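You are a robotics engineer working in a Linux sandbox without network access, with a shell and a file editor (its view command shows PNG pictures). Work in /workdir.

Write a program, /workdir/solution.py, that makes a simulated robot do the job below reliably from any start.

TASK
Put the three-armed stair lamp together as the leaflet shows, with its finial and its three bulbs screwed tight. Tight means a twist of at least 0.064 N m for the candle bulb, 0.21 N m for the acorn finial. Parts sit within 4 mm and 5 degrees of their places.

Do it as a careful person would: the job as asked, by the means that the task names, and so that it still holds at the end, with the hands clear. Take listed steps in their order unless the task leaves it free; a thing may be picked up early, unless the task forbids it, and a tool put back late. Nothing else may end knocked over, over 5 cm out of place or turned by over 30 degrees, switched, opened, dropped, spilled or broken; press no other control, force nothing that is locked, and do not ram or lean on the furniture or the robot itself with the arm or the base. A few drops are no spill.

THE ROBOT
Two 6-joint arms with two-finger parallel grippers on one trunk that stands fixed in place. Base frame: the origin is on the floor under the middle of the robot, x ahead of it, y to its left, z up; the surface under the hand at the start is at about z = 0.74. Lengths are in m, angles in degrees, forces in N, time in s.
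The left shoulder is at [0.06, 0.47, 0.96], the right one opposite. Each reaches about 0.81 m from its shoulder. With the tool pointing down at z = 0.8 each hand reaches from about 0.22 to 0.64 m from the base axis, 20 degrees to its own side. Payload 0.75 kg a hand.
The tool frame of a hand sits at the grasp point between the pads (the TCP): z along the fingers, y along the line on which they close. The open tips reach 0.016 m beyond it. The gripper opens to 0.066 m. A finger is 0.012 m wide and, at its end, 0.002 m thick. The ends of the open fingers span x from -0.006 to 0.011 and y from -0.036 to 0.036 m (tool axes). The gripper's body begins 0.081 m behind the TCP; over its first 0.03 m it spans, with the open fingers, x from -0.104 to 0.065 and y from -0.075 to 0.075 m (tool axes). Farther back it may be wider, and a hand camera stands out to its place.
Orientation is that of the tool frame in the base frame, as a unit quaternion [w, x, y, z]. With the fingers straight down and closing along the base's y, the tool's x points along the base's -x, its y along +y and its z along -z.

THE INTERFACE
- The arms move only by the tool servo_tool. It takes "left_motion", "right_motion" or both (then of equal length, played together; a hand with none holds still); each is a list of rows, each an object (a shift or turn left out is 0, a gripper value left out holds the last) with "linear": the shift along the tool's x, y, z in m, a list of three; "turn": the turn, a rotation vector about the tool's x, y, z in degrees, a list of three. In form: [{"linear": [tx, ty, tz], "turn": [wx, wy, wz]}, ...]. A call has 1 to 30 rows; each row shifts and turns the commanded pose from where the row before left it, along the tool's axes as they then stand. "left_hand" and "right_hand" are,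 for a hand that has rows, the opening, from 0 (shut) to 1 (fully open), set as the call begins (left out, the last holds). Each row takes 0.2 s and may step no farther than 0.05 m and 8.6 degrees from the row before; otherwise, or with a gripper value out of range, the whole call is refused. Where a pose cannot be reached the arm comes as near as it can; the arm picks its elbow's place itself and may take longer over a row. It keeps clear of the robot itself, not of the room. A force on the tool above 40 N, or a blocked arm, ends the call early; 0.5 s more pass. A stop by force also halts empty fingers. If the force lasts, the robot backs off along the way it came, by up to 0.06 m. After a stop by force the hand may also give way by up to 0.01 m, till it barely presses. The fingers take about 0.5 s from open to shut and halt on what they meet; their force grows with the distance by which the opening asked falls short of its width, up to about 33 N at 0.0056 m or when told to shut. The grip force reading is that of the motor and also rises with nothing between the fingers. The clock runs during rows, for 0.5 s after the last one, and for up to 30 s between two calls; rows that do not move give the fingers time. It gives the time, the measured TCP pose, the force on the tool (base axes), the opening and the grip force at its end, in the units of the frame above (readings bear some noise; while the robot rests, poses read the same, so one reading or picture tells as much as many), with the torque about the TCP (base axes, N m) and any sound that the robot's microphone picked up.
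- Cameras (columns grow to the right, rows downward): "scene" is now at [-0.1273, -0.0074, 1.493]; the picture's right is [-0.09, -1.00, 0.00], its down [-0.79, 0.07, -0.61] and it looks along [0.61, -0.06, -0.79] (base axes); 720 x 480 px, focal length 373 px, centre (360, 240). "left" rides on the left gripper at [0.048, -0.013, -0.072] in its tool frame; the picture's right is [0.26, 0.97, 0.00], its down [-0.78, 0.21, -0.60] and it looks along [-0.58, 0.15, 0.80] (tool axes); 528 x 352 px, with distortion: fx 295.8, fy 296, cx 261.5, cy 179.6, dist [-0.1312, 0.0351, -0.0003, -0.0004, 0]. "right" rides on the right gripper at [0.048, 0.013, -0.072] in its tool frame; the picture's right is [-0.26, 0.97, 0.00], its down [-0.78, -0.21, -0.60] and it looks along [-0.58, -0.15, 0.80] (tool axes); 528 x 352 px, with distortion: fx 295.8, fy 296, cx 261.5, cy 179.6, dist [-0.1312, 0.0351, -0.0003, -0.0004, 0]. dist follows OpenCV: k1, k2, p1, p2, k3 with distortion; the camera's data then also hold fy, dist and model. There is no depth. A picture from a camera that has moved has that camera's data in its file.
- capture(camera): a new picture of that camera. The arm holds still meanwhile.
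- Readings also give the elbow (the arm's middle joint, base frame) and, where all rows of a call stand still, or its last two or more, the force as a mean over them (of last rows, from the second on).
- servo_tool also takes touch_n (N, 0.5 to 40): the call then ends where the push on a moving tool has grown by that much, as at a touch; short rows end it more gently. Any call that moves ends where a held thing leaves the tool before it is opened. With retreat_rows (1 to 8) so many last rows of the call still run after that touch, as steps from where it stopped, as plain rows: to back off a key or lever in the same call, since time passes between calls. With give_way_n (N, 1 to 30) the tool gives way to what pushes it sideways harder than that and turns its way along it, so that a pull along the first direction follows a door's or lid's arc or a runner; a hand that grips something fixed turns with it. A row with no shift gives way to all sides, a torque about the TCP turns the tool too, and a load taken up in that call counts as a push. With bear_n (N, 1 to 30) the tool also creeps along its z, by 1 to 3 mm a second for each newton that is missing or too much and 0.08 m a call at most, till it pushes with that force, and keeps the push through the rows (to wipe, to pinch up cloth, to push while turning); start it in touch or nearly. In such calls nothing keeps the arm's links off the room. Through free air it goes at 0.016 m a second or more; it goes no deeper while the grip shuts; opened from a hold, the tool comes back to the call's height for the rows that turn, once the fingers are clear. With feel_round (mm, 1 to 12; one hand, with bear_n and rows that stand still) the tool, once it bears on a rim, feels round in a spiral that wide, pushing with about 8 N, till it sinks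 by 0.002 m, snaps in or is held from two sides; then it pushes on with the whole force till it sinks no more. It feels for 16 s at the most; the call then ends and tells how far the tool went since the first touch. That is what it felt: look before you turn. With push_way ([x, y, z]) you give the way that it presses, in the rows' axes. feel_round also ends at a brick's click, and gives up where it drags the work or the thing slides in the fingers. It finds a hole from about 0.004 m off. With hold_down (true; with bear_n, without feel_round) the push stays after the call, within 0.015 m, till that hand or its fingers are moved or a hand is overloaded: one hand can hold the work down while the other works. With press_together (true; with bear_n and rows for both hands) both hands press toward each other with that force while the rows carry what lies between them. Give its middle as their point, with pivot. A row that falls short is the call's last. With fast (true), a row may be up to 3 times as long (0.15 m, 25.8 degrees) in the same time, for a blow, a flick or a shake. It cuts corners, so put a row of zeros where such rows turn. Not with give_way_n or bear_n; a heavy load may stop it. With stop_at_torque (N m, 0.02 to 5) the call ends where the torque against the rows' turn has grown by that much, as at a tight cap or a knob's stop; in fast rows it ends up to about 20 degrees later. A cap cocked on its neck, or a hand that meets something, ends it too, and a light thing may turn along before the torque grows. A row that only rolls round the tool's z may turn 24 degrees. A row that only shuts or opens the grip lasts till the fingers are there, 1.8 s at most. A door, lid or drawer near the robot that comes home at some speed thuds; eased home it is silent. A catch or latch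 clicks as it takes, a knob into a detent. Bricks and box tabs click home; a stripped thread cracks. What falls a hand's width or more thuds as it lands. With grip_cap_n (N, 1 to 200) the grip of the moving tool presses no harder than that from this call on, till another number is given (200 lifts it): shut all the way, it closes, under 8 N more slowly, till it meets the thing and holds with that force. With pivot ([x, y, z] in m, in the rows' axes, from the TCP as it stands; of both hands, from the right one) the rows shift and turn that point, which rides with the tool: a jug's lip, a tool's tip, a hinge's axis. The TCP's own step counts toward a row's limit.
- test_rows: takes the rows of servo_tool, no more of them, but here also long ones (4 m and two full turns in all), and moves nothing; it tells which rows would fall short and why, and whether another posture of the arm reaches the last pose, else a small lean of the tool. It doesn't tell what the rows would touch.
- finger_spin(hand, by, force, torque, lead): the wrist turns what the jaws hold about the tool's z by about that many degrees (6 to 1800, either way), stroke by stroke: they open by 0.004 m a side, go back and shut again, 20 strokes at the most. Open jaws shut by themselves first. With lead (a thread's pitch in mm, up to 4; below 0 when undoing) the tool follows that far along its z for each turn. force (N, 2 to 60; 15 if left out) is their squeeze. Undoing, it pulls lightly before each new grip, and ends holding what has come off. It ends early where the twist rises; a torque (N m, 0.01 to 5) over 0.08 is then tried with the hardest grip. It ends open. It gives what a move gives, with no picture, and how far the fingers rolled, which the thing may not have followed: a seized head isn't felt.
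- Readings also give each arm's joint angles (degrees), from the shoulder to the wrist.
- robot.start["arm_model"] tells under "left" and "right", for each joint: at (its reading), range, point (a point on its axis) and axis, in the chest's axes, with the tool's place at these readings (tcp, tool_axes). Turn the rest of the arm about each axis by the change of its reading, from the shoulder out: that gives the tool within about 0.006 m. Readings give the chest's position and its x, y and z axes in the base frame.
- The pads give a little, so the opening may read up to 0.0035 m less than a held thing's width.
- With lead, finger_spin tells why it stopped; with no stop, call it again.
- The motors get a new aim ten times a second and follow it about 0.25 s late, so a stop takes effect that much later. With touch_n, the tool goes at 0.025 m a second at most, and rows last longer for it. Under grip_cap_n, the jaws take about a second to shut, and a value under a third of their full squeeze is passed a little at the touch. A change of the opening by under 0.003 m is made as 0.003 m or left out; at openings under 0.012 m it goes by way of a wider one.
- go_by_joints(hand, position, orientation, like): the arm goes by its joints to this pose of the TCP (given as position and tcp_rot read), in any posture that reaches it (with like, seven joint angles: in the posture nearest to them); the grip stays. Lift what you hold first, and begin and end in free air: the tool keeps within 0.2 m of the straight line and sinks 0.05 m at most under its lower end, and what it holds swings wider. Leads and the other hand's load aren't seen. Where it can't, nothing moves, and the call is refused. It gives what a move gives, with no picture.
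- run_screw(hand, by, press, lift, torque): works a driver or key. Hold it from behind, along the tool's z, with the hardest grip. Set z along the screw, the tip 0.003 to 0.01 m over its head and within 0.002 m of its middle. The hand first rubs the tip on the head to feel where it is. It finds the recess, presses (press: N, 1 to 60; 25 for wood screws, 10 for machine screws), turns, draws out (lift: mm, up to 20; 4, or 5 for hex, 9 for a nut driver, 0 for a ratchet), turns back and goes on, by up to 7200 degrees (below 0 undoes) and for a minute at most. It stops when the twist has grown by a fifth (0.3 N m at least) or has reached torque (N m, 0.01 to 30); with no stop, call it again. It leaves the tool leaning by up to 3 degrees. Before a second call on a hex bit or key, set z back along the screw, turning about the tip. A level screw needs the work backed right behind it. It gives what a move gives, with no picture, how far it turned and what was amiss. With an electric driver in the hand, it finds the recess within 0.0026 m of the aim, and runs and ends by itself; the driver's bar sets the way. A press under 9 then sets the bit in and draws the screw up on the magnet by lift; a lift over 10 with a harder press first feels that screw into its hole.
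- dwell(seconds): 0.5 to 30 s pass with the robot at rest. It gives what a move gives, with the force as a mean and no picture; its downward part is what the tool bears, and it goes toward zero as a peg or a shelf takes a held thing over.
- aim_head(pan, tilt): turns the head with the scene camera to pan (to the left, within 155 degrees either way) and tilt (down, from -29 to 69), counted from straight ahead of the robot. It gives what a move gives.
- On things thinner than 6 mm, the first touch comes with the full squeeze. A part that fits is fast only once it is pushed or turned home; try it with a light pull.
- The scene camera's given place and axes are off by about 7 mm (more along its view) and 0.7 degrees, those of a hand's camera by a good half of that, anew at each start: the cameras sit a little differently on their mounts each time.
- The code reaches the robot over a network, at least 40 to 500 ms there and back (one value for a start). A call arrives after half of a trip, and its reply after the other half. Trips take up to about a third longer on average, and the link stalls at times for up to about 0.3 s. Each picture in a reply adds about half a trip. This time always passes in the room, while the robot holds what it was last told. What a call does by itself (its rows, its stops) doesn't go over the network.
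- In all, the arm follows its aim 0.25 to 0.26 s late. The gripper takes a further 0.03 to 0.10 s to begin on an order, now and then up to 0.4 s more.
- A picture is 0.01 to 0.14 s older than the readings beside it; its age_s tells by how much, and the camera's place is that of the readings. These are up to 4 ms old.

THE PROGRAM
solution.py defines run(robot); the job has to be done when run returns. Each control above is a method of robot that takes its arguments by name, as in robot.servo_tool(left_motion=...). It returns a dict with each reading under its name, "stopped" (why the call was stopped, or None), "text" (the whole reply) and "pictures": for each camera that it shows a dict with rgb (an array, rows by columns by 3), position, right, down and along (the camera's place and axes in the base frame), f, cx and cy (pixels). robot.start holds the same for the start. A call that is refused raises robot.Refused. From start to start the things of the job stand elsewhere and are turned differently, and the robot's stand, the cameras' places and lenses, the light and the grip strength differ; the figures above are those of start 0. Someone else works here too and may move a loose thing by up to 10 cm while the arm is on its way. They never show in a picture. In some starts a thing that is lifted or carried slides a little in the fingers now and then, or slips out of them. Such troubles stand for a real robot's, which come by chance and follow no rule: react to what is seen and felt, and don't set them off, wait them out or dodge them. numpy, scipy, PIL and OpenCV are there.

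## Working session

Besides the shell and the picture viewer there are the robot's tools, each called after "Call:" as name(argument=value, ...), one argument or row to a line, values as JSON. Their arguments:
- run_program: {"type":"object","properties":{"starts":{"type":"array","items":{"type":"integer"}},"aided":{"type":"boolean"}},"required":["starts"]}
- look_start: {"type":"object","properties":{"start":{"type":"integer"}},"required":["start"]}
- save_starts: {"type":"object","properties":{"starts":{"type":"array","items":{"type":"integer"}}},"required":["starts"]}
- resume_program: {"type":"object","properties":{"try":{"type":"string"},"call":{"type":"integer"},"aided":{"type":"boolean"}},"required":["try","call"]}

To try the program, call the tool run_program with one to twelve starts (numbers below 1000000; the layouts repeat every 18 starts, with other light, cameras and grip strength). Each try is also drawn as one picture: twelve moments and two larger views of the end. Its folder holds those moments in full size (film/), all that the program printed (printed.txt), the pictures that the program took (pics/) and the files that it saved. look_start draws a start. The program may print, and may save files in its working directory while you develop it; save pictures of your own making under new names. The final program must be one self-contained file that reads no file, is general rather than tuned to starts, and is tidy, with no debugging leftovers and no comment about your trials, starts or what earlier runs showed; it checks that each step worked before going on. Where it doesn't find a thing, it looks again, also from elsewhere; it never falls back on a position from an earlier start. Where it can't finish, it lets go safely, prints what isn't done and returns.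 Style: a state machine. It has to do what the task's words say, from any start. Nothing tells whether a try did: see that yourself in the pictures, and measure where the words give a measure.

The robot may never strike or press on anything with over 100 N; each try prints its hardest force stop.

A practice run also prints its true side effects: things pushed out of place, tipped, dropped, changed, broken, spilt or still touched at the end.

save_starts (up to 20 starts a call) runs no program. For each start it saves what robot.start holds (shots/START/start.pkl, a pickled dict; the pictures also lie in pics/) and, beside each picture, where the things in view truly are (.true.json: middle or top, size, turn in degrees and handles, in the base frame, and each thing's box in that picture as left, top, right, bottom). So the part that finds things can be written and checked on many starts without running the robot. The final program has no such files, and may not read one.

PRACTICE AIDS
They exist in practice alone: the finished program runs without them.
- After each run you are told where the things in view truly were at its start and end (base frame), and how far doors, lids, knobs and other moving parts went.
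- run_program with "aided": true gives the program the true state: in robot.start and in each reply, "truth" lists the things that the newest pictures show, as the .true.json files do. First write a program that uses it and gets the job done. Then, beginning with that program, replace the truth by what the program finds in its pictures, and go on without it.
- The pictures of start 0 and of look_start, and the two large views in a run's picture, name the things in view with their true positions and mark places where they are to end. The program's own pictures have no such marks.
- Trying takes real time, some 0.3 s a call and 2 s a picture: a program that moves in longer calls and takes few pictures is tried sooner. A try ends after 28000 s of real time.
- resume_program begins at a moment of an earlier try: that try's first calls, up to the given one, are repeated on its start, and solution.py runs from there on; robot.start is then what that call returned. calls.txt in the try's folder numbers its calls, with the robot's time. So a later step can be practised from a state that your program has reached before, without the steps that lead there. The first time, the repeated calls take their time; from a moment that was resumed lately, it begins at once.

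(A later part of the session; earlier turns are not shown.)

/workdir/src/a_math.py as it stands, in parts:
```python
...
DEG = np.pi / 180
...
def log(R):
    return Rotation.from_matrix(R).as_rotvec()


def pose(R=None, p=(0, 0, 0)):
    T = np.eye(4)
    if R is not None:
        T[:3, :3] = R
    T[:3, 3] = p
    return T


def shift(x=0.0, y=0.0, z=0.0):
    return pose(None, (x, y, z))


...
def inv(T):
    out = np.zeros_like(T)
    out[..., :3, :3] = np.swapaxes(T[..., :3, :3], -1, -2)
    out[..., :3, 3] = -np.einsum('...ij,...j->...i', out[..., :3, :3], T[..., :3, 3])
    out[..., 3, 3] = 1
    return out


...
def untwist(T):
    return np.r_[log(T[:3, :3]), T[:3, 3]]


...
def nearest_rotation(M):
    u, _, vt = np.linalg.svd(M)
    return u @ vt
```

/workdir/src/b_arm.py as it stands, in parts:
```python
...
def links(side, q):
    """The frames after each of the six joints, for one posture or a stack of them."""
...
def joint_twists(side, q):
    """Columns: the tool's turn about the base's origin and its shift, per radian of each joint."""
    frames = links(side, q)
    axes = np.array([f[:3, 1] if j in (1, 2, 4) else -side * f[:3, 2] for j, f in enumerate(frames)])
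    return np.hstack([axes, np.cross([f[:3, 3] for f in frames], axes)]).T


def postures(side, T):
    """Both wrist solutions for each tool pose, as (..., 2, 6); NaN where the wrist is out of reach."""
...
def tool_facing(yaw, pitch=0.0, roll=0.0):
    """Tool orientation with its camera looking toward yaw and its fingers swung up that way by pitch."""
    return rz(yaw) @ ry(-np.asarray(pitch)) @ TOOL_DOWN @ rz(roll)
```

```bash
cd /workdir && cat >> dev/k1.py <<'E'
print('----')
for r in('005_start0','005_start18'):
  for hh in('left','right'):
    M=[]
    for e in pickle.load(open(f'runs/{r}/log.pkl','rb')):
        if e['cam']==hh:
            rd,p=e['read'],e['pic'];q=rd[hh+'_tcp_rot']; T=pose(Rotation.from_quat([q[1],q[2],q[3],q[0]]).as_matrix(),rd[hh+'_position'])
            M.append(inv(T)@pose(nearest_rotation(np.array([p['right'],p['down'],p['along']]).T),p['position']))
    X=np.array([untwist(inv(M[0])@m) for m in M]); print(r,hh,np.median(np.array(M)[:,:3,3],0)*1000,X.std(0)[:3]/DEG,X.std(0)[3:]*1000)
E
python3 dev/k1.py | sed -n '/----/,$p'; python3 - <<'E'
import pickle,json
L=pickle.load(open('/workdir/runs/005_start0/log.pkl','rb'))
print(L[34]['read']); print(L[36]['read']);print(L[39]['read'])
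for i in (0,6,8,17):
    t=json.load(open(f'/workdir/shots/{i}/pics/000_scene.true.json'))
    t=t['things'] if isinstance(t,dict) else t
    print([x for x in t if x['name'] in('leaflet',)])
E
tail -30 runs/005_start0/printed.txt | cut -c1-250
```

```text
----
005_start0 left [ 48.24979 -12.95084 -71.62492] [0.10649 0.0939  0.16543] [0.42233 0.38113 0.36451]
005_start0 right [ 47.90059  11.74699 -73.08883] [0.13865 0.09331 0.09354] [0.18459 0.40213 0.42481]
005_start18 left [ 48.96868 -12.9152  -71.20793] [0.08535 0.08264 0.07712] [0.2301  0.35883 0.22358]
005_start18 right [ 47.6534   12.3416  -72.48282] [0.09049 0.06041 0.08484] [0.49537 0.2474  0.31531]
{'stopped': None, 'time': 125.8, 'left_position': [0.3287, 0.0847, 0.9215], 'left_tcp_rot': [-0.007, 0.0, 1.0, 0.009], 'left_contact_force': [-1.5, 2.6, -0.1], 'left_moment': [-0.06, 0.0, -0.05], 'left_grip_width': 0.066, 'left_finger_force': 0.0, 'left_joint angles': [55.0, 26.1, 0.0, 79.8, 0.2, 75.4, 54.9], 'left_elbow': [0.166, 0.3178, 1.2032], 'right_position': [0.3275, -0.1799, 0.9667], 'right_tcp_rot': [-0.318, 0.629, -0.628, -0.329], 'right_contact_force': [-0.9, 0.0, 1.4], 'right_moment': [0.01, 0.09, 0.05], 'right_grip_width': 0.066, 'right_finger_force': 0.1, 'right_joint angles': [25.2, -0.4, 0.0, 126.7, 70.0, 52.1, -110.7], 'right_elbow': [0.1121, -0.4459, 1.26], 'chest position': [0.0, -0.0001, 0.96], 'chest axes': [[1.0, 0.0, 0.0], [0.0, 1.0, 0.0], [0.0, 0.0, 1.0]], 'head pan, tilt': [-5.3, 52.1]}
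{'stopped': None, 'time': 128.7, 'left_position': [0.3294, 0.0852, 0.9205], 'left_tcp_rot': [-0.013, 0.703, 0.711, 0.003], 'left_contact_force': [-1.1, 3.4, -0.8], 'left_moment': [-0.06, 0.01, 0.04], 'left_grip_width': 0.066, 'left_finger_force': 0.2, 'left_joint angles': [55.0, 26.3, 0.0, 79.6, -0.1, 75.7, -34.3], 'left_elbow': [0.167, 0.3172, 1.202], 'right_position': [0.3276, -0.18, 0.9662], 'right_tcp_rot': [-0.319, 0.629, -0.628, -0.329], 'right_contact_force': [0.0, 0.1, 1.0], 'right_moment': [0.0, 0.04, 0.0], 'right_grip_width': 0.066, 'right_finger_force': 0.0, 'right_joint angles': [25.2, -0.4, 0.0, 126.8, 70.0, 52.1, -110.8], 'right_elbow': [0.1119, -0.4451, 1.26], 'chest position': [0.0, -0.0001, 0.96], 'chest axes': [[1.0, 0.0, 0.0], [0.0, 1.0, 0.0], [0.0, 0.0, 1.0]], 'head pan, tilt': [-5.3, 52.1]}
{'stopped': None, 'time': 131.7, 'left_position': [0.3291, 0.0849, 0.9206], 'left_tcp_rot': [-0.014, 0.704, 0.71, 0.003], 'left_contact_force': [-2.4, 4.4, -0.5], 'left_mean force': [-1.97, 2.69, -0.23], 'left_moment': [-0.04, -0.06, 0.05], 'left_grip_width': 0.0, 'left_finger_force': 25.9, 'left_joint angles': [55.1, 26.4, 0.0, 79.4, -0.1, 75.8, -34.5], 'left_elbow': [0.167, 0.3172, 1.202], 'right_position': [0.3277, -0.1803, 0.9659], 'right_tcp_rot': [0.319, -0.628, 0.629, 0.329], 'right_contact_force': [-1.3, -0.6, 0.3], 'right_mean force': [-0.42, 0.08, 1.31], 'right_moment': [-0.03, 0.03, 0.0], 'right_grip_width': 0.066, 'right_finger_force': 0.2, 'right_joint angles': [25.2, -0.4, 0.0, 126.8, 70.1, 52.1, -110.8], 'right_elbow': [0.1119, -0.4451, 1.26], "left joints allow a turn about the tool's z of": [140.0, -210.0], 'chest position': [0.0, -0.0001, 0.96], 'chest axes': [[1.0, 0.0, 0.0], [0.0, 1.0, 0.0], [0.0, 0.0, 1.0]], 'head pan, tilt': [-5.3, 52.1]}
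[{'name': 'leaflet', 'centre': [0.704, 0.03, 0.873], 'size': [0.42, 0.193, 0.265], 'yaw': -90.0, 'tilt': 0, 'foot_top_z': [0.74, 1.005], 'box': [235, 82, 396, 207]}]
[{'name': 'leaflet', 'centre': [0.693, 0.131, 0.873], 'size': [0.42, 0.193, 0.265], 'yaw': -89.0, 'tilt': 0, 'foot_top_z': [0.74, 1.005], 'box': [228, 168, 356, 261]}]
[{'name': 'leaflet', 'centre': [0.654, 0.13, 0.873], 'size': [0.42, 0.193, 0.265], 'yaw': -90.0, 'tilt': 0, 'foot_top_z': [0.74, 1.005], 'box': [276, 85, 437, 208]}]
[{'name': 'leaflet', 'centre': [0.678, 0.019, 0.873], 'size': [0.42, 0.193, 0.265], 'yaw': -93.0, 'tilt': 0, 'foot_top_z': [0.74, 1.005], 'box': [334, 28, 495, 162]}]
time: 1.8
left_position: [0.2999, 0.2979, 0.9944]
left_tcp_rot: [-0.008, 0.002, 1.0, 0.006]
left_contact_force: [2.1, -1.9, 0.2]
left_moment: [0.01, 0.05, 0.04]
left_grip_width: 0.066
left_finger_force: 0.0
left_joint angles: [35.7, -9.8, 0.0, 113.6, 0.0, 77.4, 35.5]
left_elbow: [0.0661, 0.4661, 1.266]
right_position: [0.3546, -0.2204, 0.9981]
right_tcp_rot: [-0.006, -0.002, 1.0, -0.006]
right_contact_force: [-0.2, 0.4, -0.1]
right_moment: [0.02, 0.03, 0.0]
right_grip_width: 0.066
right_finger_force: 0.1
right_joint angles: [40.3, 6.7, 0.0, 93.5, 0.0, 80.8, 40.0]
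right_elbow: [0.1321, -0.4089, 1.251]
chest position: [0.0, -0.0001, 0.96]
chest axes: [[1.0, 0.0, 0.0], [0.0, 1.0, 0.0], [0.0, 0.0, 1.0]]
head pan, tilt: [-5.3, 52.1]
goj 1.4 right t 3.2 cmd [ 0.3 -0.3  1. ] err [-0.5  1.  -6.2] [-0.7  1.   0. ] F [1.6, 1.4, 1.1] M [-0.02, 0.05, -0.02] w 0.066 0.0 
skip column -30 45
far arm3 [-0.0039  0.0044 -0.0162] None
far foot [-0.0016  0.0056 -0.0113] None
far foot [-0.0015  0.0029 -0.017 ] None
far foot [-0.0006  0.0031 -0.0156] None
far foot [-0.0063  0.0026 -0.0107] None
far foot [-0.0007  0.006  -0.011 ] None
far foot [-0.0027 -0.0005 -0.0186] None
far foot [-0.0036 -0.0057 -0.0127] None
```

```bash
cd /workdir && df -h . | tail -1; du -sh runs/005_start0/*; ls runs/005_start0/pics | head -12; python3 - <<'E'
import pickle,cv2,numpy as np,glob
L=pickle.load(open('/workdir/runs/005_start0/log.pkl','rb'))
for f in sorted(glob.glob('/workdir/runs/005_start0/pics/*.png'))[:6]:
    im=cv2.imread(f)[:,:,::-1]; print(f,[i for i,e in enumerate(L) if e['pic']['rgb'].shape==im.shape and (e['pic']['rgb']==im).all()])
E
mkdir -p exp; cat > dev/rec.py <<'E'


# ---- development recorder
import pickle as _pickle


class Recorder:
    def __init__(self, robot):
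        self._robot, self.start, self.Refused, self.calls = robot, robot.start, robot.Refused, []

    def __getattr__(self, name):
        def call(**kw):
            try:
                reply = getattr(self._robot, name)(**kw)
            except self.Refused as error:
                self.calls.append((name, kw, str(error)))
                raise
            kept = dict(reply)
            if kept.get('pictures'):
                kept['pictures'] = {c: {**p, 'rgb': None} for c, p in kept['pictures'].items()}
            self.calls.append((name, kw, kept))
            return reply
        return call

    def save(self, **more):
        _pickle.dump(dict(start=self.start, calls=self.calls, **more), open('log.pkl', 'wb'))
E
sed -i 's/^UPPER_ARM, ELBOW_OFFSET, FOREARM, WRIST_TO_TCP = .*/UPPER_ARM, ELBOW_OFFSET, FOREARM, WRIST_TO_TCP = 0.3, 0.05955, 0.3, 0.1998/' src/b_arm.py
cat > exp/x1.py <<'E'
def run(robot):
    R=Recorder(robot); marks=[]
    try:
        for h,s,T in(('left',1,shift(.33,.2,.9)@tool_facing(0)),('right',-1,shift(.42,-.15,.9)@tool_facing(.9,.6,0))):
            q=postures(s,T)[0]; x,y,z,w=Rotation.from_matrix(T[:3,:3]).as_quat()
            R.go_by_joints(hand=h,position=T[:3,3].tolist(),orientation=[w,x,y,z],like=np.insert(q/DEG,2,0).tolist()); marks.append((len(R.calls),h,q))
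            for d in(.5,.5,1,3,10,20):
                R.dwell(seconds=d); marks.append((len(R.calls),h,q))
                if d in(.5,10): R.capture(camera=h)
            q0=q.copy()
            for a in list(np.arange(1,16)*.1)+list(1.5-np.arange(1,31)*.1)+[0,.3,.6,.9,.9,.9,-.3,-.6,-.9,-.9,3,-3,-3,-3]:
                qn=q0+a*DEG; D=inv(links(s,q)[-1])@links(s,qn)[-1]
                n=2 if abs(qn-q).max()>2*DEG else 1
                rows=[]
                for k in range(n):
                    D=inv(links(s,q+(qn-q)*k/n)[-1])@links(s,q+(qn-q)*(k+1)/n)[-1]; rows.append(dict(linear=D[:3,3].tolist(),turn=(log(D[:3,:3])/DEG).tolist()))
                try: R.servo_tool(**{h+'_motion':rows}); q=qn
                except R.Refused as e: print(e)
                marks.append((len(R.calls),h,q))
    finally: R.save(marks=marks)
E
cat src/a_math.py src/b_arm.py dev/rec.py exp/x1.py > solution.py
```

```text
/dev/vda        252G  1.6G   80G   2% /
4.0K	runs/005_start0/calls.txt
3.2M	runs/005_start0/film
1.5M	runs/005_start0/film.png
25M	runs/005_start0/log.pkl
15M	runs/005_start0/pics
4.0K	runs/005_start0/printed.txt
8.0K	runs/005_start0/solution.py
000_left.json
000_left.png
000_right.json
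000_right.png
000_scene.json
000_scene.png
003_scene.json
003_scene.png
006_left.json
006_left.png
011_left.json
011_left.png
/workdir/runs/005_start0/pics/000_left.png []
/workdir/runs/005_start0/pics/000_right.png []
/workdir/runs/005_start0/pics/000_scene.png []
/workdir/runs/005_start0/pics/003_scene.png [0]
/workdir/runs/005_start0/pics/006_left.png [1]
/workdir/runs/005_start0/pics/011_left.png [2]
```

Call:
run_program(
  starts=[0,5],
)

```text
start 0: the program ran to its end; ended at 196 s after 138 calls; force stops 0; side effects: none; picture: runs/006_start0/film.png
truly, at the start (base frame, m): lamp foot middle [0.487, 0.046, 0.834], turned 165.0 degrees; lamp arm middle [0.449, 0.46, 0.771], turned -177.0 degrees; fluted shade middle [0.613, -0.27, 0.78], turned 29.0 degrees; lamp arm middle [0.494, 0.286, 0.785], turned 1.0 degrees; fluted shade middle [0.708, -0.379, 0.78], turned -138.0 degrees; lamp arm middle [0.606, 0.316, 0.771], turned 85.0 degrees; fluted shade middle [0.451, -0.441, 0.78], turned 42.0 degrees; hub cover middle [0.334, 0.236, 0.754], turned -26.0 degrees; turned column middle [0.288, 0.383, 0.77], turned -8.0 degrees; candle bulb middle [0.349, 0.032, 0.753], turned -142.0 degrees; candle bulb middle [0.326, -0.117, 0.753], turned -102.0 degrees; candle bulb middle [0.331, -0.273, 0.753], turned -106.0 degrees; acorn finial middle [0.316, -0.209, 0.754], turned -31.0 degrees; bulb holder middle [0.44, -0.25, 0.75], turned -90.0 degrees; arm holder middle [0.489, 0.286, 0.757], turned -89.0 degrees; leaflet middle [0.704, 0.03, 0.873], turned -90.0 degrees
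truly, at the end (base frame, m): lamp foot middle [0.487, 0.046, 0.834], turned 165.0 degrees; lamp arm middle [0.449, 0.46, 0.771], turned -177.0 degrees; fluted shade middle [0.613, -0.27, 0.78], turned 29.0 degrees; lamp arm middle [0.494, 0.286, 0.785], turned 1.0 degrees; fluted shade middle [0.708, -0.379, 0.78], turned -138.0 degrees; lamp arm middle [0.606, 0.316, 0.771], turned 85.0 degrees; fluted shade middle [0.451, -0.441, 0.78], turned 42.0 degrees; hub cover middle [0.334, 0.236, 0.754], turned -26.0 degrees; turned column middle [0.288, 0.383, 0.77], turned -8.0 degrees; candle bulb middle [0.349, 0.032, 0.753], turned -142.0 degrees; candle bulb middle [0.326, -0.117, 0.753], turned -102.0 degrees; candle bulb middle [0.331, -0.273, 0.753], turned -106.0 degrees; acorn finial middle [0.316, -0.209, 0.754], turned -31.0 degrees; bulb holder middle [0.44, -0.25, 0.75], turned -90.0 degrees; arm holder middle [0.489, 0.286, 0.757], turned -89.0 degrees; leaflet middle [0.704, 0.03, 0.873], turned -90.0 degrees
row 1 steps farther than a row can; nothing moved
row 1 steps farther than a row can; nothing moved
row 1 steps farther than a row can; nothing moved
row 1 steps farther than a row can; nothing moved
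row 1 steps farther than a row can; nothing moved
row 1 steps farther than a row can; nothing moved

start 5: the program ran to its end; ended at 174 s after 138 calls; force stops 0; side effects: none; picture: runs/006_start5/film.png
truly, at the start (base frame, m): lamp foot middle [0.506, 0.113, 0.834], turned 178.0 degrees; lamp arm middle [0.343, 0.5, 0.771], turned -71.0 degrees; fluted shade middle [0.553, -0.227, 0.78], turned 77.0 degrees; lamp arm middle [0.493, 0.5, 0.771], turned 180.0 degrees; fluted shade middle [0.335, -0.338, 0.78], turned -90.0 degrees; lamp arm middle [0.359, 0.277, 0.771], turned 90.0 degrees; fluted shade middle [0.665, -0.246, 0.78], turned -138.0 degrees; hub cover middle [0.321, 0.147, 0.754], turned 170.0 degrees; turned column middle [0.389, 0.369, 0.77], turned 85.0 degrees; candle bulb middle [0.348, -0.245, 0.753], turned 157.0 degrees; candle bulb middle [0.409, -0.022, 0.753], turned 159.0 degrees; candle bulb middle [0.554, -0.358, 0.753], turned 33.0 degrees; acorn finial middle [0.318, -0.099, 0.754], turned 56.0 degrees; bulb holder middle [0.44, -0.2, 0.75], turned -90.0 degrees; arm holder middle [0.489, 0.35, 0.757], turned -90.0 degrees; leaflet middle [0.701, 0.109, 0.873], turned -90.0 degrees
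truly, at the end (base frame, m): lamp foot middle [0.506, 0.113, 0.834], turned 178.0 degrees; lamp arm middle [0.343, 0.5, 0.771], turned -71.0 degrees; fluted shade middle [0.553, -0.227, 0.78], turned 77.0 degrees; lamp arm middle [0.493, 0.5, 0.771], turned 180.0 degrees; fluted shade middle [0.335, -0.338, 0.78], turned -90.0 degrees; lamp arm middle [0.359, 0.277, 0.771], turned 90.0 degrees; fluted shade middle [0.665, -0.246, 0.78], turned -138.0 degrees; hub cover middle [0.321, 0.147, 0.754], turned 170.0 degrees; turned column middle [0.389, 0.369, 0.77], turned 85.0 degrees; candle bulb middle [0.348, -0.245, 0.753], turned 157.0 degrees; candle bulb middle [0.409, -0.022, 0.753], turned 159.0 degrees; candle bulb middle [0.554, -0.358, 0.753], turned 33.0 degrees; acorn finial middle [0.318, -0.099, 0.754], turned 56.0 degrees; bulb holder middle [0.44, -0.2, 0.75], turned -90.0 degrees; arm holder middle [0.489, 0.35, 0.757], turned -90.0 degrees; leaflet middle [0.701, 0.109, 0.873], turned -90.0 degrees
row 1 steps farther than a row can; nothing moved
row 1 steps farther than a row can; nothing moved
row 1 steps farther than a row can; nothing moved
row 1 steps farther than a row can; nothing moved
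row 1 steps farther than a row can; nothing moved
row 1 steps farther than a row can; nothing moved
```

```bash
cd /workdir && cat > dev/x1a.py <<'E'
import pickle,sys
exec(open('src/a_math.py').read()); exec(open('src/b_arm.py').read())
np.set_printoptions(precision=2,suppress=True,linewidth=200)
def qread(r,h):
    s=1 if h=='left' else -1
    q0=np.delete(r[h+'_joint angles'],2)*DEG; w,x,y,z=r[h+'_tcp_rot']; T=pose(Rotation.from_quat([x,y,z,w]).as_matrix(),r[h+'_position'])
    F=links(s,q0)[-1]; J=joint_twists(s,q0); J[3:]+=np.cross(J[:3].T,F[:3,3]).T
    e=np.r_[log(T[:3,:3]@F[:3,:3].T),T[:3,3]-F[:3,3]]; W=np.r_[[1/.0006]*3,[1/.00005]*3]
    return q0+np.linalg.lstsq(np.vstack([J*W[:,None],np.eye(6)/.0005]),np.r_[e*W,np.zeros(6)],rcond=None)[0]
import cv2
im=np.full((900,1500,3),255,np.uint8)
for ri,r in enumerate(('006_start0','006_start5')):
    L=pickle.load(open(f'runs/{r}/log.pkl','rb'))
    for hi,hh in enumerate(('left','right')):
        M=[(L['calls'][n-1][2],q) for n,h,q in L['marks'] if h==hh and isinstance(L['calls'][n-1][2],dict)]
        q0=M[0][1]
        if ri==0:
          for rep,q in M[:7]+M[52:]: print(hh,rep['time'],(q-q0)[0].round(4)/DEG,(qread(rep,hh)-q0)/DEG,np.array(rep[hh+'_position'])*1000,rep[hh+'_contact_force'])
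        for j in range(6):
            pts=np.array([((q-q0)[j]/DEG,(qread(rep,hh)-q0)[j]/DEG) for rep,q in M[6:52]]); pts[:,1]-=pts[:,1].mean()
            px=(np.array([125+250*j,112+225*(2*ri+hi)])+pts*[70,-70]).astype(int)
            cv2.polylines(im,[px],False,(200,0,0)); [cv2.circle(im,tuple(map(int,p)),1,(0,0,255)) for p in px]
cv2.imwrite('tmp/a.png',im)
E
python3 dev/x1a.py
```

```text
left 1.7 0.0 [ 0.36  1.56 -0.09 -0.    0.12  0.11] [327.2 199.5 890. ] [2.2, -2.6, -1.1]
left 3.0 0.0 [ 0.35  1.52  0.04 -0.01  0.02  0.  ] [327.  199.8 889.7] [1.8, -3.2, -1.0]
left 4.6 0.0 [ 0.31  1.49  0.08  0.02 -0.    0.03] [327.  200.  889.7] [2.5, -0.8, 0.1]
left 6.7 0.0 [ 0.31  1.4   0.18  0.02 -0.03  0.03] [326.7 200.3 889.9] [1.8, -1.7, -1.4]
left 10.5 0.0 [ 0.28  1.35  0.24  0.01 -0.03  0.02] [326.7 200.7 890. ] [1.2, -2.3, 0.2]
left 21.3 0.0 [ 0.21  1.2   0.36 -0.03 -0.06 -0.  ] [326.7 201.4 890.4] [1.7, -1.5, -0.4]
left 42.4 0.0 [ 0.09  0.96  0.47 -0.04 -0.05 -0.11] [327.  202.3 891.5] [1.2, -1.1, 0.7]
left 86.9 0.0 [-0.4   0.31 -0.05 -0.3  -0.13 -0.55] [332.8 202.2 898.2] [0.2, -0.2, 1.4]
left 88.0 0.29793805346802804 [ 0.02  0.65  0.46 -0.04 -0.06  0.23] [327.7 202.3 893.6] [0.7, -0.1, 1.0]
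left 88.9 0.6016056848873644 [0.13 0.99 0.55 0.39 0.26 0.23] [324.8 202.3 891. ] [1.0, -0.4, 0.8]
left 90.0 0.8995437383553924 [0.49 1.36 0.74 0.99 0.82 0.32] [319.3 201.9 887.8] [1.0, 0.7, 0.5]
left 91.0 0.8995437383553924 [0.52 1.35 0.81 0.99 0.95 0.39] [318.5 202.4 887.6] [0.7, 0.4, 2.0]
left 91.9 0.8995437383553924 [0.53 1.36 0.84 0.99 0.95 0.4 ] [318.3 202.5 887.4] [1.6, 0.4, 0.7]
left 92.9 -0.29793805346802804 [ 0.    1.16  0.75  0.02 -0.21 -0.27] [326.3 203.6 888.9] [-0.3, 0.2, -1.4]
left 93.9 -0.6016056848873644 [-0.21  0.72  0.44 -0.73 -0.45 -0.47] [331.2 203.9 893.2] [-0.3, 0.0, -1.3]
left 94.9 -0.8995437383553924 [-0.66  0.64 -0.04 -0.79 -0.57 -0.88] [335.9 203.8 895.9] [-0.3, 0.6, -2.3]
left 95.8 -0.8995437383553924 [-0.67  0.64 -0.1  -0.79 -0.53 -0.88] [336.1 203.7 896.2] [-0.2, 0.1, -1.7]
left 97.1 3.002298846485514 [2.78 3.29 3.13 2.85 2.57 2.44] [288.  205.4 866.8] [0.5, 0.4, 1.2]
right 99.9 0.0 [ 0.15  0.32  0.26 -0.13  0.11  0.31] [ 417.4 -150.5  895.5] [0.6, 0.2, 1.1]
right 101.1 0.0 [ 0.15  0.33  0.35 -0.09 -0.02  0.23] [ 417.4 -150.7  895.1] [0.7, 0.6, 0.3]
right 102.8 0.0 [0.15 0.38 0.32 0.   0.11 0.04] [ 417.  -150.6  894.7] [-1.1, 1.4, 0.4]
right 104.9 0.0 [ 0.14  0.38  0.35 -0.    0.11  0.03] [ 416.9 -150.8  894.5] [-0.4, -0.5, -0.2]
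right 108.7 0.0 [0.16 0.44 0.37 0.05 0.08 0.01] [ 416.8 -150.7  893.9] [-0.7, -0.9, 0.0]
right 119.4 0.0 [ 0.08  0.53  0.41  0.13  0.1  -0.04] [ 416.8 -151.3  892.9] [-0.3, 0.2, 0.5]
right 140.7 0.0 [ 0.    0.63  0.42  0.1   0.15 -0.07] [ 417.  -152.   891.9] [-0.9, -0.1, 0.7]
right 185.5 0.0 [-0.11  0.49 -0.2  -0.67 -0.01  0.26] [ 421.5 -151.   896.9] [0.7, 1.6, 0.8]
right 186.5 0.29793805346802804 [ 0.12  0.81  0.27 -0.41  0.31  0.83] [ 416.7 -151.6  890.9] [0.2, -0.3, 1.0]
right 187.5 0.6016056848873644 [0.46 1.04 0.79 0.38 0.27 0.93] [ 411.8 -150.7  886.2] [0.1, -0.7, 1.8]
right 188.4 0.8995437383553924 [0.56 1.32 0.85 0.68 1.07 0.91] [ 408.2 -151.   882.4] [1.1, 0.4, 1.3]
right 189.4 0.8995437383553924 [0.62 1.34 0.88 0.7  1.06 0.92] [ 407.7 -150.7  882.1] [-0.1, 0.1, 1.4]
right 190.3 0.8995437383553924 [0.64 1.36 0.9  0.69 1.04 0.93] [ 407.5 -150.7  881.8] [0.8, 0.0, 0.3]
right 191.3 -0.29793805346802804 [-0.15  1.26  0.71 -0.12  0.15 -0.37] [ 415.9 -154.8  884.9] [0.9, 0.4, -0.9]
right 192.2 -0.6016056848873644 [-0.25  1.12  0.05 -0.6  -0.25 -0.77] [ 421.2 -153.   890.5] [0.0, -0.3, -2.2]
right 193.2 -0.8995437383553924 [-0.47  0.82 -0.14 -1.44 -0.6  -0.59] [ 425.1 -154.1  894.5] [0.0, -0.4, -1.0]
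right 194.2 -0.8995437383553924 [-0.48  0.79 -0.16 -1.52 -0.6  -0.58] [ 425.3 -154.1  894.9] [0.3, 0.6, -1.2]
right 195.3 3.002298846485514 [2.84 3.42 2.8  2.4  3.15 2.94] [ 375.9 -148.1  852.3] [0.7, -0.1, 0.4]
```

View /workdir/tmp/a.png

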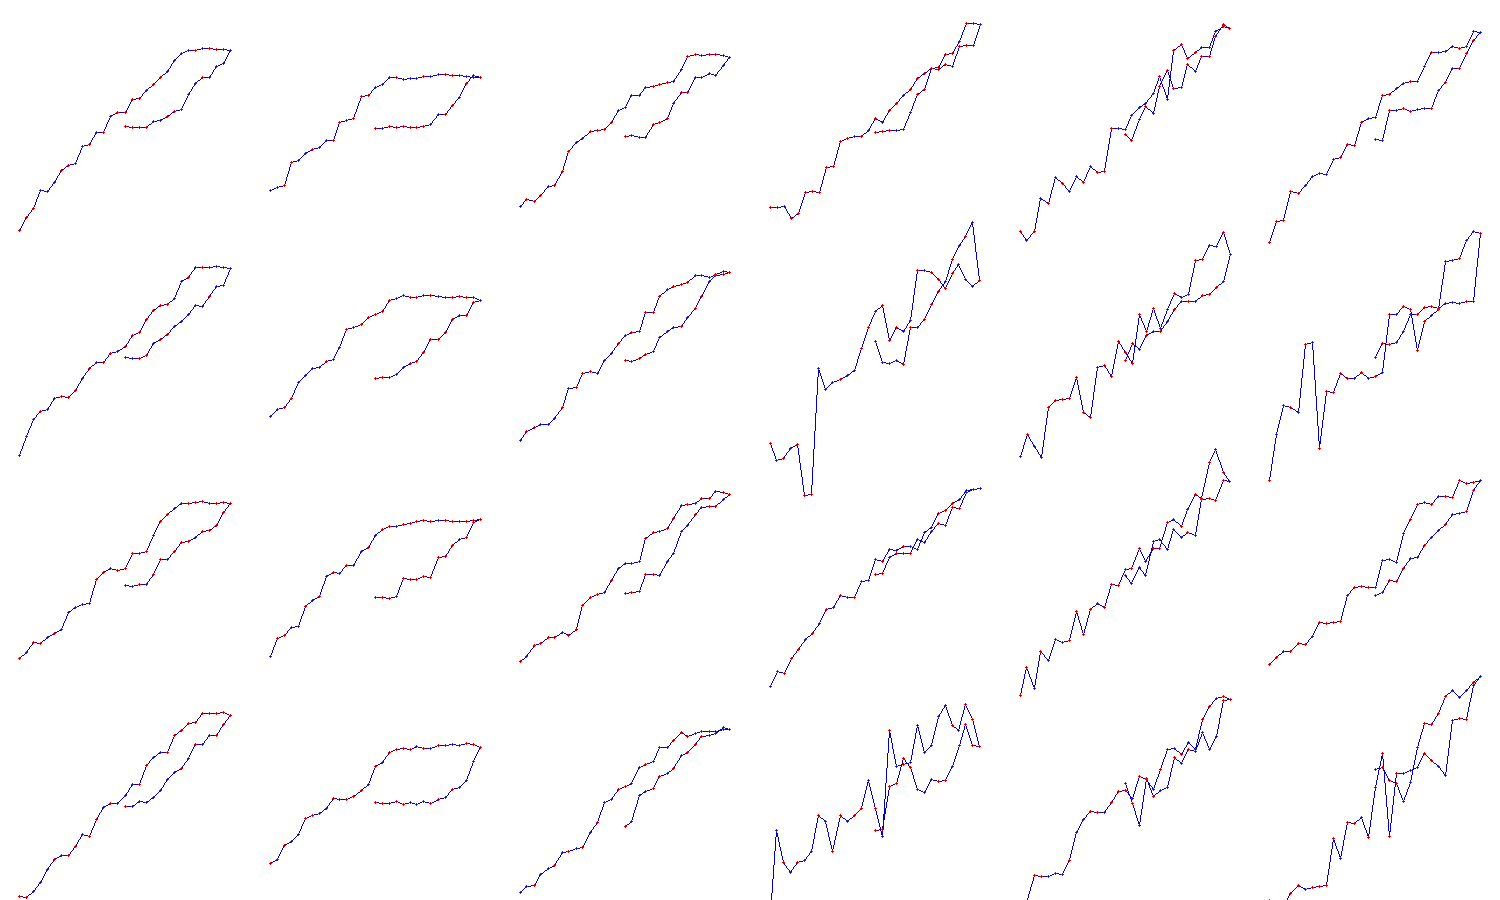

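```bash
cd /workdir && cat > dev/x1b.py <<'E'
exec(open('dev/x1a.py').read().split('import cv2\nim=')[0])
for hh,s in(('left',1),('right',-1)):
    A=[]
    for r in('006_start0','006_start5'):
        L=pickle.load(open(f'runs/{r}/log.pkl','rb'))
        M=[(L['calls'][n-1][2],q) for n,h,q in L['marks'] if h==hh and isinstance(L['calls'][n-1][2],dict)]
        E=[]
        for rep,q in M[6:52]:
            T=links(s,qread(rep,hh))[-1]; C=links(s,q)[-1]
            E.append(np.r_[log(T[:3,:3]@C[:3,:3].T)/DEG,(T-C)[:3,3]/MM,(qread(rep,hh)-q)/DEG])
        A.append(np.array(E))
    print(hh,M[0][1]/DEG)
    for k in range(22,46): print(A[0][k,:6],A[1][k,:6],A[0][k,6:])
E
python3 dev/x1b.py
```

```text
left [ 45.    11.43 106.92   0.    61.65  45.  ]
[ 1.37  1.39  0.02 -6.26  2.97 -8.37] [ 1.25  1.16 -0.06 -5.21  3.16 -9.61] [0.34 0.9  0.62 0.08 0.43 0.33]
[ 1.37  1.44 -0.05 -6.05  2.71 -8.77] [ 1.39  1.33  0.05 -5.64  3.08 -9.97] [0.33 1.   0.55 0.1  0.44 0.23]
[ 1.04  1.17 -0.09 -4.9   1.88 -9.77] [  1.55   1.31   0.03  -5.39   3.29 -10.35] [ 0.27  1.07  0.65  0.14 -0.15  0.12]
[  1.5    1.55  -0.04  -6.3    3.33 -10.66] [  1.35   1.31  -0.01  -5.4    2.63 -11.15] [0.3  1.16 0.72 0.08 0.27 0.22]
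[  1.5    1.57   0.04  -6.35   3.31 -11.64] [  1.49   1.57   0.04  -5.75   3.61 -12.15] [0.29 1.26 0.79 0.1  0.13 0.29]
[  1.62   1.68   0.06  -6.69   3.62 -12.82] [  1.44   1.61  -0.12  -5.21   3.9  -12.74] [0.3  1.38 0.86 0.08 0.09 0.32]
[  1.71   1.78   0.09  -6.74   3.8  -13.46] [  1.48   1.78  -0.01  -5.56   3.08 -12.35] [0.28 1.48 0.85 0.09 0.13 0.33]
[  1.82   1.79   0.05  -7.38   3.95 -13.96] [  1.49   1.7   -0.05  -5.76   2.67 -13.19] [0.37 1.48 0.96 0.01 0.12 0.41]
[  1.63   1.82  -0.    -6.79   3.38 -14.09] [  1.54   1.93  -0.15  -6.11   3.54 -13.71] [0.29 1.54 0.88 0.17 0.02 0.2 ]
[  1.78   1.89  -0.05  -7.64   3.55 -14.34] [  1.53   1.68  -0.22  -5.73   3.28 -13.4 ] [0.39 1.53 0.94 0.1  0.13 0.29]
[  1.86   1.98  -0.06  -7.85   3.33 -14.64] [  1.56   1.81  -0.19  -6.51   2.59 -13.46] [0.44 1.61 0.88 0.1  0.22 0.33]
[  1.26   1.53  -0.1   -5.99   2.15 -13.29] [  1.34   1.44  -0.22  -5.46   1.6  -12.53] [ 0.31  1.4   0.87  0.21 -0.29  0.11]
[  1.4    1.75  -0.06  -7.21   2.18 -14.24] [  1.51   1.74  -0.17  -6.4    2.15 -13.57] [ 0.4   1.47  0.96  0.28 -0.2   0.21]
[  1.6    2.04  -0.04  -7.91   3.22 -15.11] [  1.47   1.86  -0.15  -5.81   3.22 -13.75] [ 0.34  1.54  1.05  0.34 -0.01  0.14]
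[  1.55   1.67  -0.17  -7.15   2.91 -14.13] [  1.39   1.7   -0.19  -5.44   2.33 -14.48] [ 0.4   1.39  1.04  0.08 -0.14  0.2 ]
[  1.71   1.95  -0.1   -7.39   4.02 -14.95] [  1.51   1.92  -0.12  -5.88   1.92 -13.75] [0.27 1.48 1.08 0.16 0.04 0.09]
[  1.78   1.7   -0.18  -6.73   3.84 -14.93] [  1.23   1.51  -0.1   -4.92   1.09 -12.63] [ 0.33  1.48  1.05 -0.1  -0.07  0.2 ]
[  1.77   1.84  -0.1   -6.89   3.24 -14.62] [  1.43   1.68  -0.06  -5.     2.63 -13.61] [0.36 1.55 0.88 0.01 0.14 0.26]
[  1.8    2.    -0.01  -6.82   3.35 -14.49] [  1.54   1.81  -0.11  -5.6    2.84 -13.81] [0.3  1.59 0.77 0.11 0.32 0.23]
[  1.79   1.74  -0.07  -5.85   3.64 -14.91] [  1.37   1.59  -0.07  -5.5    2.45 -13.1 ] [ 0.26  1.59  0.86 -0.09  0.05  0.23]
[  1.94   1.93  -0.06  -6.85   3.34 -15.42] [  1.62   1.81  -0.11  -6.23   3.09 -13.83] [ 0.38  1.67  0.83 -0.07  0.23  0.35]
[  1.35   1.67  -0.11  -5.63   2.42 -13.95] [  1.42   1.47  -0.19  -5.73   1.97 -14.03] [ 0.22  1.44  0.84  0.2  -0.14  0.03]
[  1.39   1.85   0.06  -6.16   2.79 -15.03] [  1.61   1.83  -0.05  -6.45   2.64 -14.22] [ 0.2   1.51  0.96  0.29 -0.17  0.12]
[  1.54   2.12  -0.    -6.54   3.64 -15.57] [  1.39   1.48  -0.13  -5.63   2.06 -13.38] [ 0.1   1.57  0.98  0.39  0.05 -0.08]
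right [ 38.63  13.18 112.18  19.62  22.12 -29.01]
[ -1.12   1.57   0.42  -6.96  -1.91 -12.82] [ -1.4    1.5    0.53  -6.75  -2.66 -14.16] [ 0.28  1.02  0.71  0.28  0.24 -0.27]
[ -1.19   1.9    0.23  -7.13  -3.   -14.18] [ -1.48   1.82   0.43  -7.43  -2.73 -15.21] [ 0.15  1.11  0.77  0.42  0.4  -0.26]
[ -1.26   1.81   0.41  -7.21  -2.94 -14.94] [ -1.32   2.19   0.09  -7.22  -3.16 -16.16] [ 0.16  1.19  0.83  0.51  0.28 -0.57]
[ -1.41   1.73   0.24  -6.9   -3.05 -15.8 ] [ -1.58   1.97   0.35  -7.53  -3.27 -17.19] [ 0.25  1.29  0.84 -0.1   0.09  0.11]
[ -1.58   2.09   0.29  -7.67  -2.91 -16.77] [ -1.45   1.87   0.25  -6.79  -2.42 -17.26] [ 0.27  1.42  0.71 -0.17  0.49  0.26]
[ -1.47   2.09   0.12  -7.42  -3.01 -17.45] [ -1.55   2.27   0.16  -7.75  -2.95 -18.63] [ 0.25  1.48  0.8  -0.01  0.26  0.24]
[ -1.58   2.32   0.09  -7.1   -3.41 -17.71] [ -1.56   2.46   0.36  -7.97  -3.61 -19.53] [ 0.15  1.55  0.64 -0.09  0.59  0.34]
[ -1.2    1.82   0.24  -6.34  -1.91 -16.62] [ -1.83   1.98   0.15  -6.33  -3.9  -18.72] [ 0.22  1.5   0.72  0.5   0.   -0.38]
[ -1.35   2.17   0.19  -7.08  -2.8  -17.92] [ -1.79   2.34   0.18  -7.18  -4.07 -19.61] [ 0.16  1.55  0.79  0.53  0.26 -0.34]
[ -1.55   2.37   0.32  -7.82  -2.96 -18.8 ] [ -1.65   2.32   0.41  -7.76  -3.67 -18.59] [ 0.18  1.61  0.77  0.4   0.51 -0.28]
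[ -1.41   1.98   0.24  -6.69  -2.14 -18.01] [ -1.67   2.27   0.34  -7.67  -3.16 -18.59] [ 0.26  1.61  0.73  0.19  0.11 -0.09]
[ -1.67   2.14   0.4   -7.15  -2.73 -18.98] [ -1.68   2.29   0.35  -8.    -3.01 -18.93] [ 0.23  1.67  0.72 -0.01  0.36 -0.08]
[ -1.64   2.25   0.41  -7.58  -1.84 -19.21] [ -1.59   2.35   0.21  -7.13  -2.79 -18.61] [0.33 1.73 0.64 0.02 0.44 0.03]
[ -1.28   1.81   0.1   -6.3   -1.45 -17.75] [ -1.71   2.4    0.34  -6.6   -3.45 -19.35] [ 0.34  1.58  0.76  0.05 -0.17  0.2 ]
[ -1.37   1.91   0.21  -6.79  -1.99 -17.88] [ -1.83   2.35   0.37  -6.52  -2.8  -19.77] [0.3  1.51 0.83 0.11 0.   0.03]
[ -1.57   2.45   0.21  -7.71  -2.6  -18.92] [ -1.67   2.32   0.45  -6.47  -2.71 -19.61] [0.23 1.58 0.74 0.11 0.6  0.14]
[ -1.53   2.26   0.5   -7.74  -2.23 -19.16] [ -1.44   2.26   0.17  -5.82  -2.56 -19.64] [ 0.23  1.59  0.82  0.52  0.4  -0.56]
[ -2.02   2.09   0.3   -6.81  -2.86 -19.5 ] [ -1.74   2.14   0.41  -6.33  -2.68 -20.9 ] [ 0.34  1.67  0.65 -1.19  0.48  1.04]
[ -1.94   2.21   0.28  -7.23  -2.11 -19.35] [ -1.76   2.24   0.43  -6.44  -2.23 -21.14] [ 0.42  1.67  0.59 -1.11  0.57  1.11]
[ -1.74   2.28   0.46  -7.43  -1.61 -19.31] [ -1.63   2.34   0.24  -6.54  -2.54 -20.49] [ 0.35  1.68  0.61 -0.27  0.57  0.25]
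[ -1.35   1.82   0.21  -6.41  -0.7  -17.78] [ -1.71   2.41   0.22  -6.33  -3.15 -20.85] [ 0.43  1.55  0.71 -0.23 -0.05  0.41]
[ -1.45   2.09   0.19  -7.18  -1.22 -18.33] [ -1.66   2.54   0.23  -6.31  -3.03 -21.  ] [ 0.41  1.52  0.77 -0.28  0.21  0.54]
[ -1.71   2.31   0.32  -7.39  -2.42 -19.72] [ -1.44   2.24   0.45  -6.18  -2.2  -20.03] [ 0.27  1.59  0.8  -0.2   0.48  0.23]
[ -1.6    2.05   0.37  -5.96  -2.84 -19.19] [ -1.92   2.2    0.4   -6.34  -2.91 -21.08] [ 0.11  1.59  0.79  0.13  0.27 -0.33]
```

```bash
cd /workdir && cat > exp/x1.py <<'E'
def run(robot):
    R=Recorder(robot); marks=[]
    def go(h,s,q):
        T=links(s,q)[-1]; x,y,z,w=Rotation.from_matrix(T[:3,:3]).as_quat()
        try: R.go_by_joints(hand=h,position=T[:3,3].tolist(),orientation=[w,x,y,z],like=np.insert(q/DEG,2,0).tolist())
        except R.Refused as e: print(e)
        marks.append((len(R.calls),h,q))
    try:
        for h,s,T in(('left',1,shift(.33,.2,.9)@tool_facing(0)),('right',-1,shift(.42,-.15,.9)@tool_facing(.9,.6,0))):
            q0=postures(s,T)[0]
            for a in [0]*7+list(np.arange(1,16)*.1)+list(1.5-np.arange(1,31)*.1)+[0,.3,.6,.9,.9,.9,-.3,-.6,-.9,-.9,3,-3,-3,-3]:
                go(h,s,q0+a*DEG)
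    finally: R.save(marks=marks)
E
cat src/a_math.py src/b_arm.py dev/rec.py exp/x1.py > solution.py
```

```text
(no output)
```

Call:
run_program(
  starts=[0],
  aided=true,
)

```text
start 0: the program ran to its end; ended at 130 s after 132 calls; force stops 0; side effects: none; picture: runs/007_start0/film.png
truly, at the start (base frame, m): lamp foot middle [0.487, 0.046, 0.834], turned 165.0 degrees; lamp arm middle [0.449, 0.46, 0.771], turned -177.0 degrees; fluted shade middle [0.613, -0.27, 0.78], turned 29.0 degrees; lamp arm middle [0.494, 0.286, 0.785], turned 1.0 degrees; fluted shade middle [0.708, -0.379, 0.78], turned -138.0 degrees; lamp arm middle [0.606, 0.316, 0.771], turned 85.0 degrees; fluted shade middle [0.451, -0.441, 0.78], turned 42.0 degrees; hub cover middle [0.334, 0.236, 0.754], turned -26.0 degrees; turned column middle [0.288, 0.383, 0.77], turned -8.0 degrees; candle bulb middle [0.349, 0.032, 0.753], turned -142.0 degrees; candle bulb middle [0.326, -0.117, 0.753], turned -102.0 degrees; candle bulb middle [0.331, -0.273, 0.753], turned -106.0 degrees; acorn finial middle [0.316, -0.209, 0.754], turned -31.0 degrees; bulb holder middle [0.44, -0.25, 0.75], turned -90.0 degrees; arm holder middle [0.489, 0.286, 0.757], turned -89.0 degrees; leaflet middle [0.704, 0.03, 0.873], turned -90.0 degrees
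truly, at the end (base frame, m): lamp foot middle [0.487, 0.046, 0.834], turned 165.0 degrees; lamp arm middle [0.449, 0.46, 0.771], turned -177.0 degrees; fluted shade middle [0.613, -0.27, 0.78], turned 29.0 degrees; lamp arm middle [0.494, 0.286, 0.785], turned 1.0 degrees; fluted shade middle [0.708, -0.379, 0.78], turned -138.0 degrees; lamp arm middle [0.606, 0.316, 0.771], turned 85.0 degrees; fluted shade middle [0.451, -0.441, 0.78], turned 42.0 degrees; hub cover middle [0.334, 0.236, 0.754], turned -26.0 degrees; turned column middle [0.288, 0.383, 0.77], turned -8.0 degrees; candle bulb middle [0.349, 0.032, 0.753], turned -142.0 degrees; candle bulb middle [0.326, -0.117, 0.753], turned -102.0 degrees; candle bulb middle [0.331, -0.273, 0.753], turned -106.0 degrees; acorn finial middle [0.316, -0.209, 0.754], turned -31.0 degrees; bulb holder middle [0.44, -0.25, 0.75], turned -90.0 degrees; arm holder middle [0.489, 0.286, 0.757], turned -89.0 degrees; leaflet middle [0.704, 0.03, 0.873], turned -90.0 degrees
```

```bash
cd /workdir && sed -i "s/('006_start0','006_start5')/('007_start0',)/" dev/x1a.py && sed -i 's/np.full((900,1500,3)/np.full((450,1500,3)/' dev/x1a.py && python3 dev/x1a.py | cut -c1-150 | sed -n '1,3p;8,24p;30,42p'
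```

```text
left 1.7 0.0 [ 0.36  1.56 -0.09 -0.    0.12  0.11] [327.2 199.5 890. ] [2.2, -2.6, -1.1]
left 2.7 0.0 [ 0.36  1.53  0.03 -0.01  0.02  0.01] [327.  199.7 889.7] [1.8, -3.2, -1.0]
left 3.6 0.0 [ 0.34  1.52  0.05 -0.01  0.02  0.  ] [327.  199.9 889.7] [1.8, -2.1, -0.7]
left 52.0 0.0 [-0.39  0.24  0.   -0.11 -0.23 -0.37] [332.4 201.7 898.4] [0.9, -0.3, 1.2]
left 53.0 0.29793805346802804 [-0.02  0.59  0.35  0.1   0.12 -0.09] [327.7 202.1 894.5] [0.4, 1.2, 1.7]
left 54.0 0.6016056848873644 [0.31 0.84 0.69 0.36 0.36 0.49] [323.3 202.3 891.4] [0.9, -0.2, 0.5]
left 55.0 0.8995437383553924 [0.51 1.31 0.77 0.7  1.07 0.51] [319.1 203.2 888.1] [0.8, 0.5, 0.9]
left 55.9 0.8995437383553924 [0.57 1.32 0.8  0.74 1.1  0.63] [318.5 203.  887.9] [0.6, 0.3, 1.2]
left 56.9 0.8995437383553924 [0.58 1.32 0.83 0.74 1.1  0.63] [318.3 203.1 887.8] [0.3, -0.4, 1.2]
left 57.9 -0.29793805346802804 [-0.07  1.23  0.58 -0.02 -0.06 -0.19] [327.  203.7 889.2] [-0.1, -0.2, -1.9]
left 58.8 -0.6016056848873644 [-0.2   0.84  0.39 -0.4  -0.55 -0.21] [330.8 202.8 892.6] [-0.6, -0.4, -2.5]
left 59.8 -0.8995437383553924 [-0.51  0.78 -0.12 -0.82 -0.56 -0.32] [335.5 202.9 895.4] [-0.7, -0.5, -2.0]
left 60.8 -0.8995437383553924 [-0.5   0.74 -0.16 -0.88 -0.6  -0.3 ] [335.8 202.7 895.8] [-0.9, -0.3, -1.2]
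left 62.0 3.002298846485514 [2.75 3.05 3.07 2.82 2.57 2.65] [288.7 205.  868.5] [0.8, -0.3, 0.7]
left 63.1 -3.002298846485514 [-2.89 -1.34 -2.05 -2.69 -2.47 -2.79] [364.9 205.3 919.8] [-0.1, -0.6, -1.4]
left 64.0 -3.002298846485514 [-2.88 -1.39 -2.22 -2.99 -2.65 -2.93] [366.6 204.8 921.1] [0.7, -0.2, -1.5]
left 65.0 -3.002298846485514 [-2.88 -1.41 -2.24 -2.99 -2.67 -2.93] [366.8 204.7 921.3] [0.0, -0.3, -1.5]
right 67.1 0.0 [ 0.16  0.39 -0.11 -0.12  0.67  0.01] [ 417.4 -149.6  896.2] [1.0, 0.1, 1.2]
right 68.1 0.0 [ 0.15  0.39  0.04  0.08  0.48 -0.19] [ 417.2 -149.9  895.7] [0.1, 0.7, 0.9]
right 69.0 0.0 [ 0.15  0.41  0.05  0.09  0.5  -0.16] [ 417.1 -149.9  895.5] [-0.8, 0.2, 1.4]
right 118.2 0.29793805346802804 [ 0.14  0.66  0.37 -0.39  0.4   0.74] [ 416.  -151.8  891.4] [0.9, -0.2, 0.9]
right 119.2 0.6016056848873644 [0.31 0.95 0.74 0.69 0.52 0.71] [ 412.  -151.3  887. ] [0.1, -0.2, 1.7]
right 120.2 0.8995437383553924 [0.64 1.15 1.27 0.99 0.69 0.54] [ 406.8 -151.3  882.1] [0.3, 0.3, 1.3]
right 121.1 0.8995437383553924 [0.65 1.14 1.31 1.   0.65 0.54] [ 406.6 -151.3  881.9] [-1.0, 0.0, 0.7]
right 122.1 0.8995437383553924 [0.65 1.16 1.32 1.01 0.69 0.56] [ 406.5 -151.4  881.7] [0.3, -1.3, 2.4]
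right 123.0 -0.29793805346802804 [-0.09  1.2   0.39 -0.4   0.29  0.02] [ 417.  -153.6  887. ] [-0.3, 0.5, -1.9]
right 124.0 -0.6016056848873644 [-0.31  0.95  0.34 -0.4  -0.31 -0.67] [ 420.4 -154.1  890.4] [-0.2, 1.1, -1.7]
right 125.0 -0.8995437383553924 [-0.51  0.64  0.04 -1.32 -0.62 -0.38] [ 424.6 -154.7  895. ] [-0.3, 0.4, -1.2]
right 125.9 -0.8995437383553924 [-0.58  0.57 -0.01 -1.3  -0.59 -0.37] [ 425.2 -154.9  895.9] [1.2, 0.0, -1.9]
right 127.0 3.002298846485514 [2.76 3.33 3.09 3.22 2.84 1.95] [ 375.5 -148.3  852.2] [-0.1, -0.1, 0.3]
right 128.2 -3.002298846485514 [-2.9  -1.48 -1.92 -2.82 -2.84 -2.5 ] [ 455.  -162.4  929.5] [0.4, 0.2, -1.6]
right 129.1 -3.002298846485514 [-2.91 -1.52 -2.03 -2.82 -2.83 -2.69] [ 455.5 -162.1  930.5] [-0.2, -0.6, -1.0]
right 130.1 -3.002298846485514 [-2.91 -1.52 -2.07 -2.82 -2.81 -2.69] [ 455.7 -162.   930.8] [-0.2, 0.5, -1.1]
```

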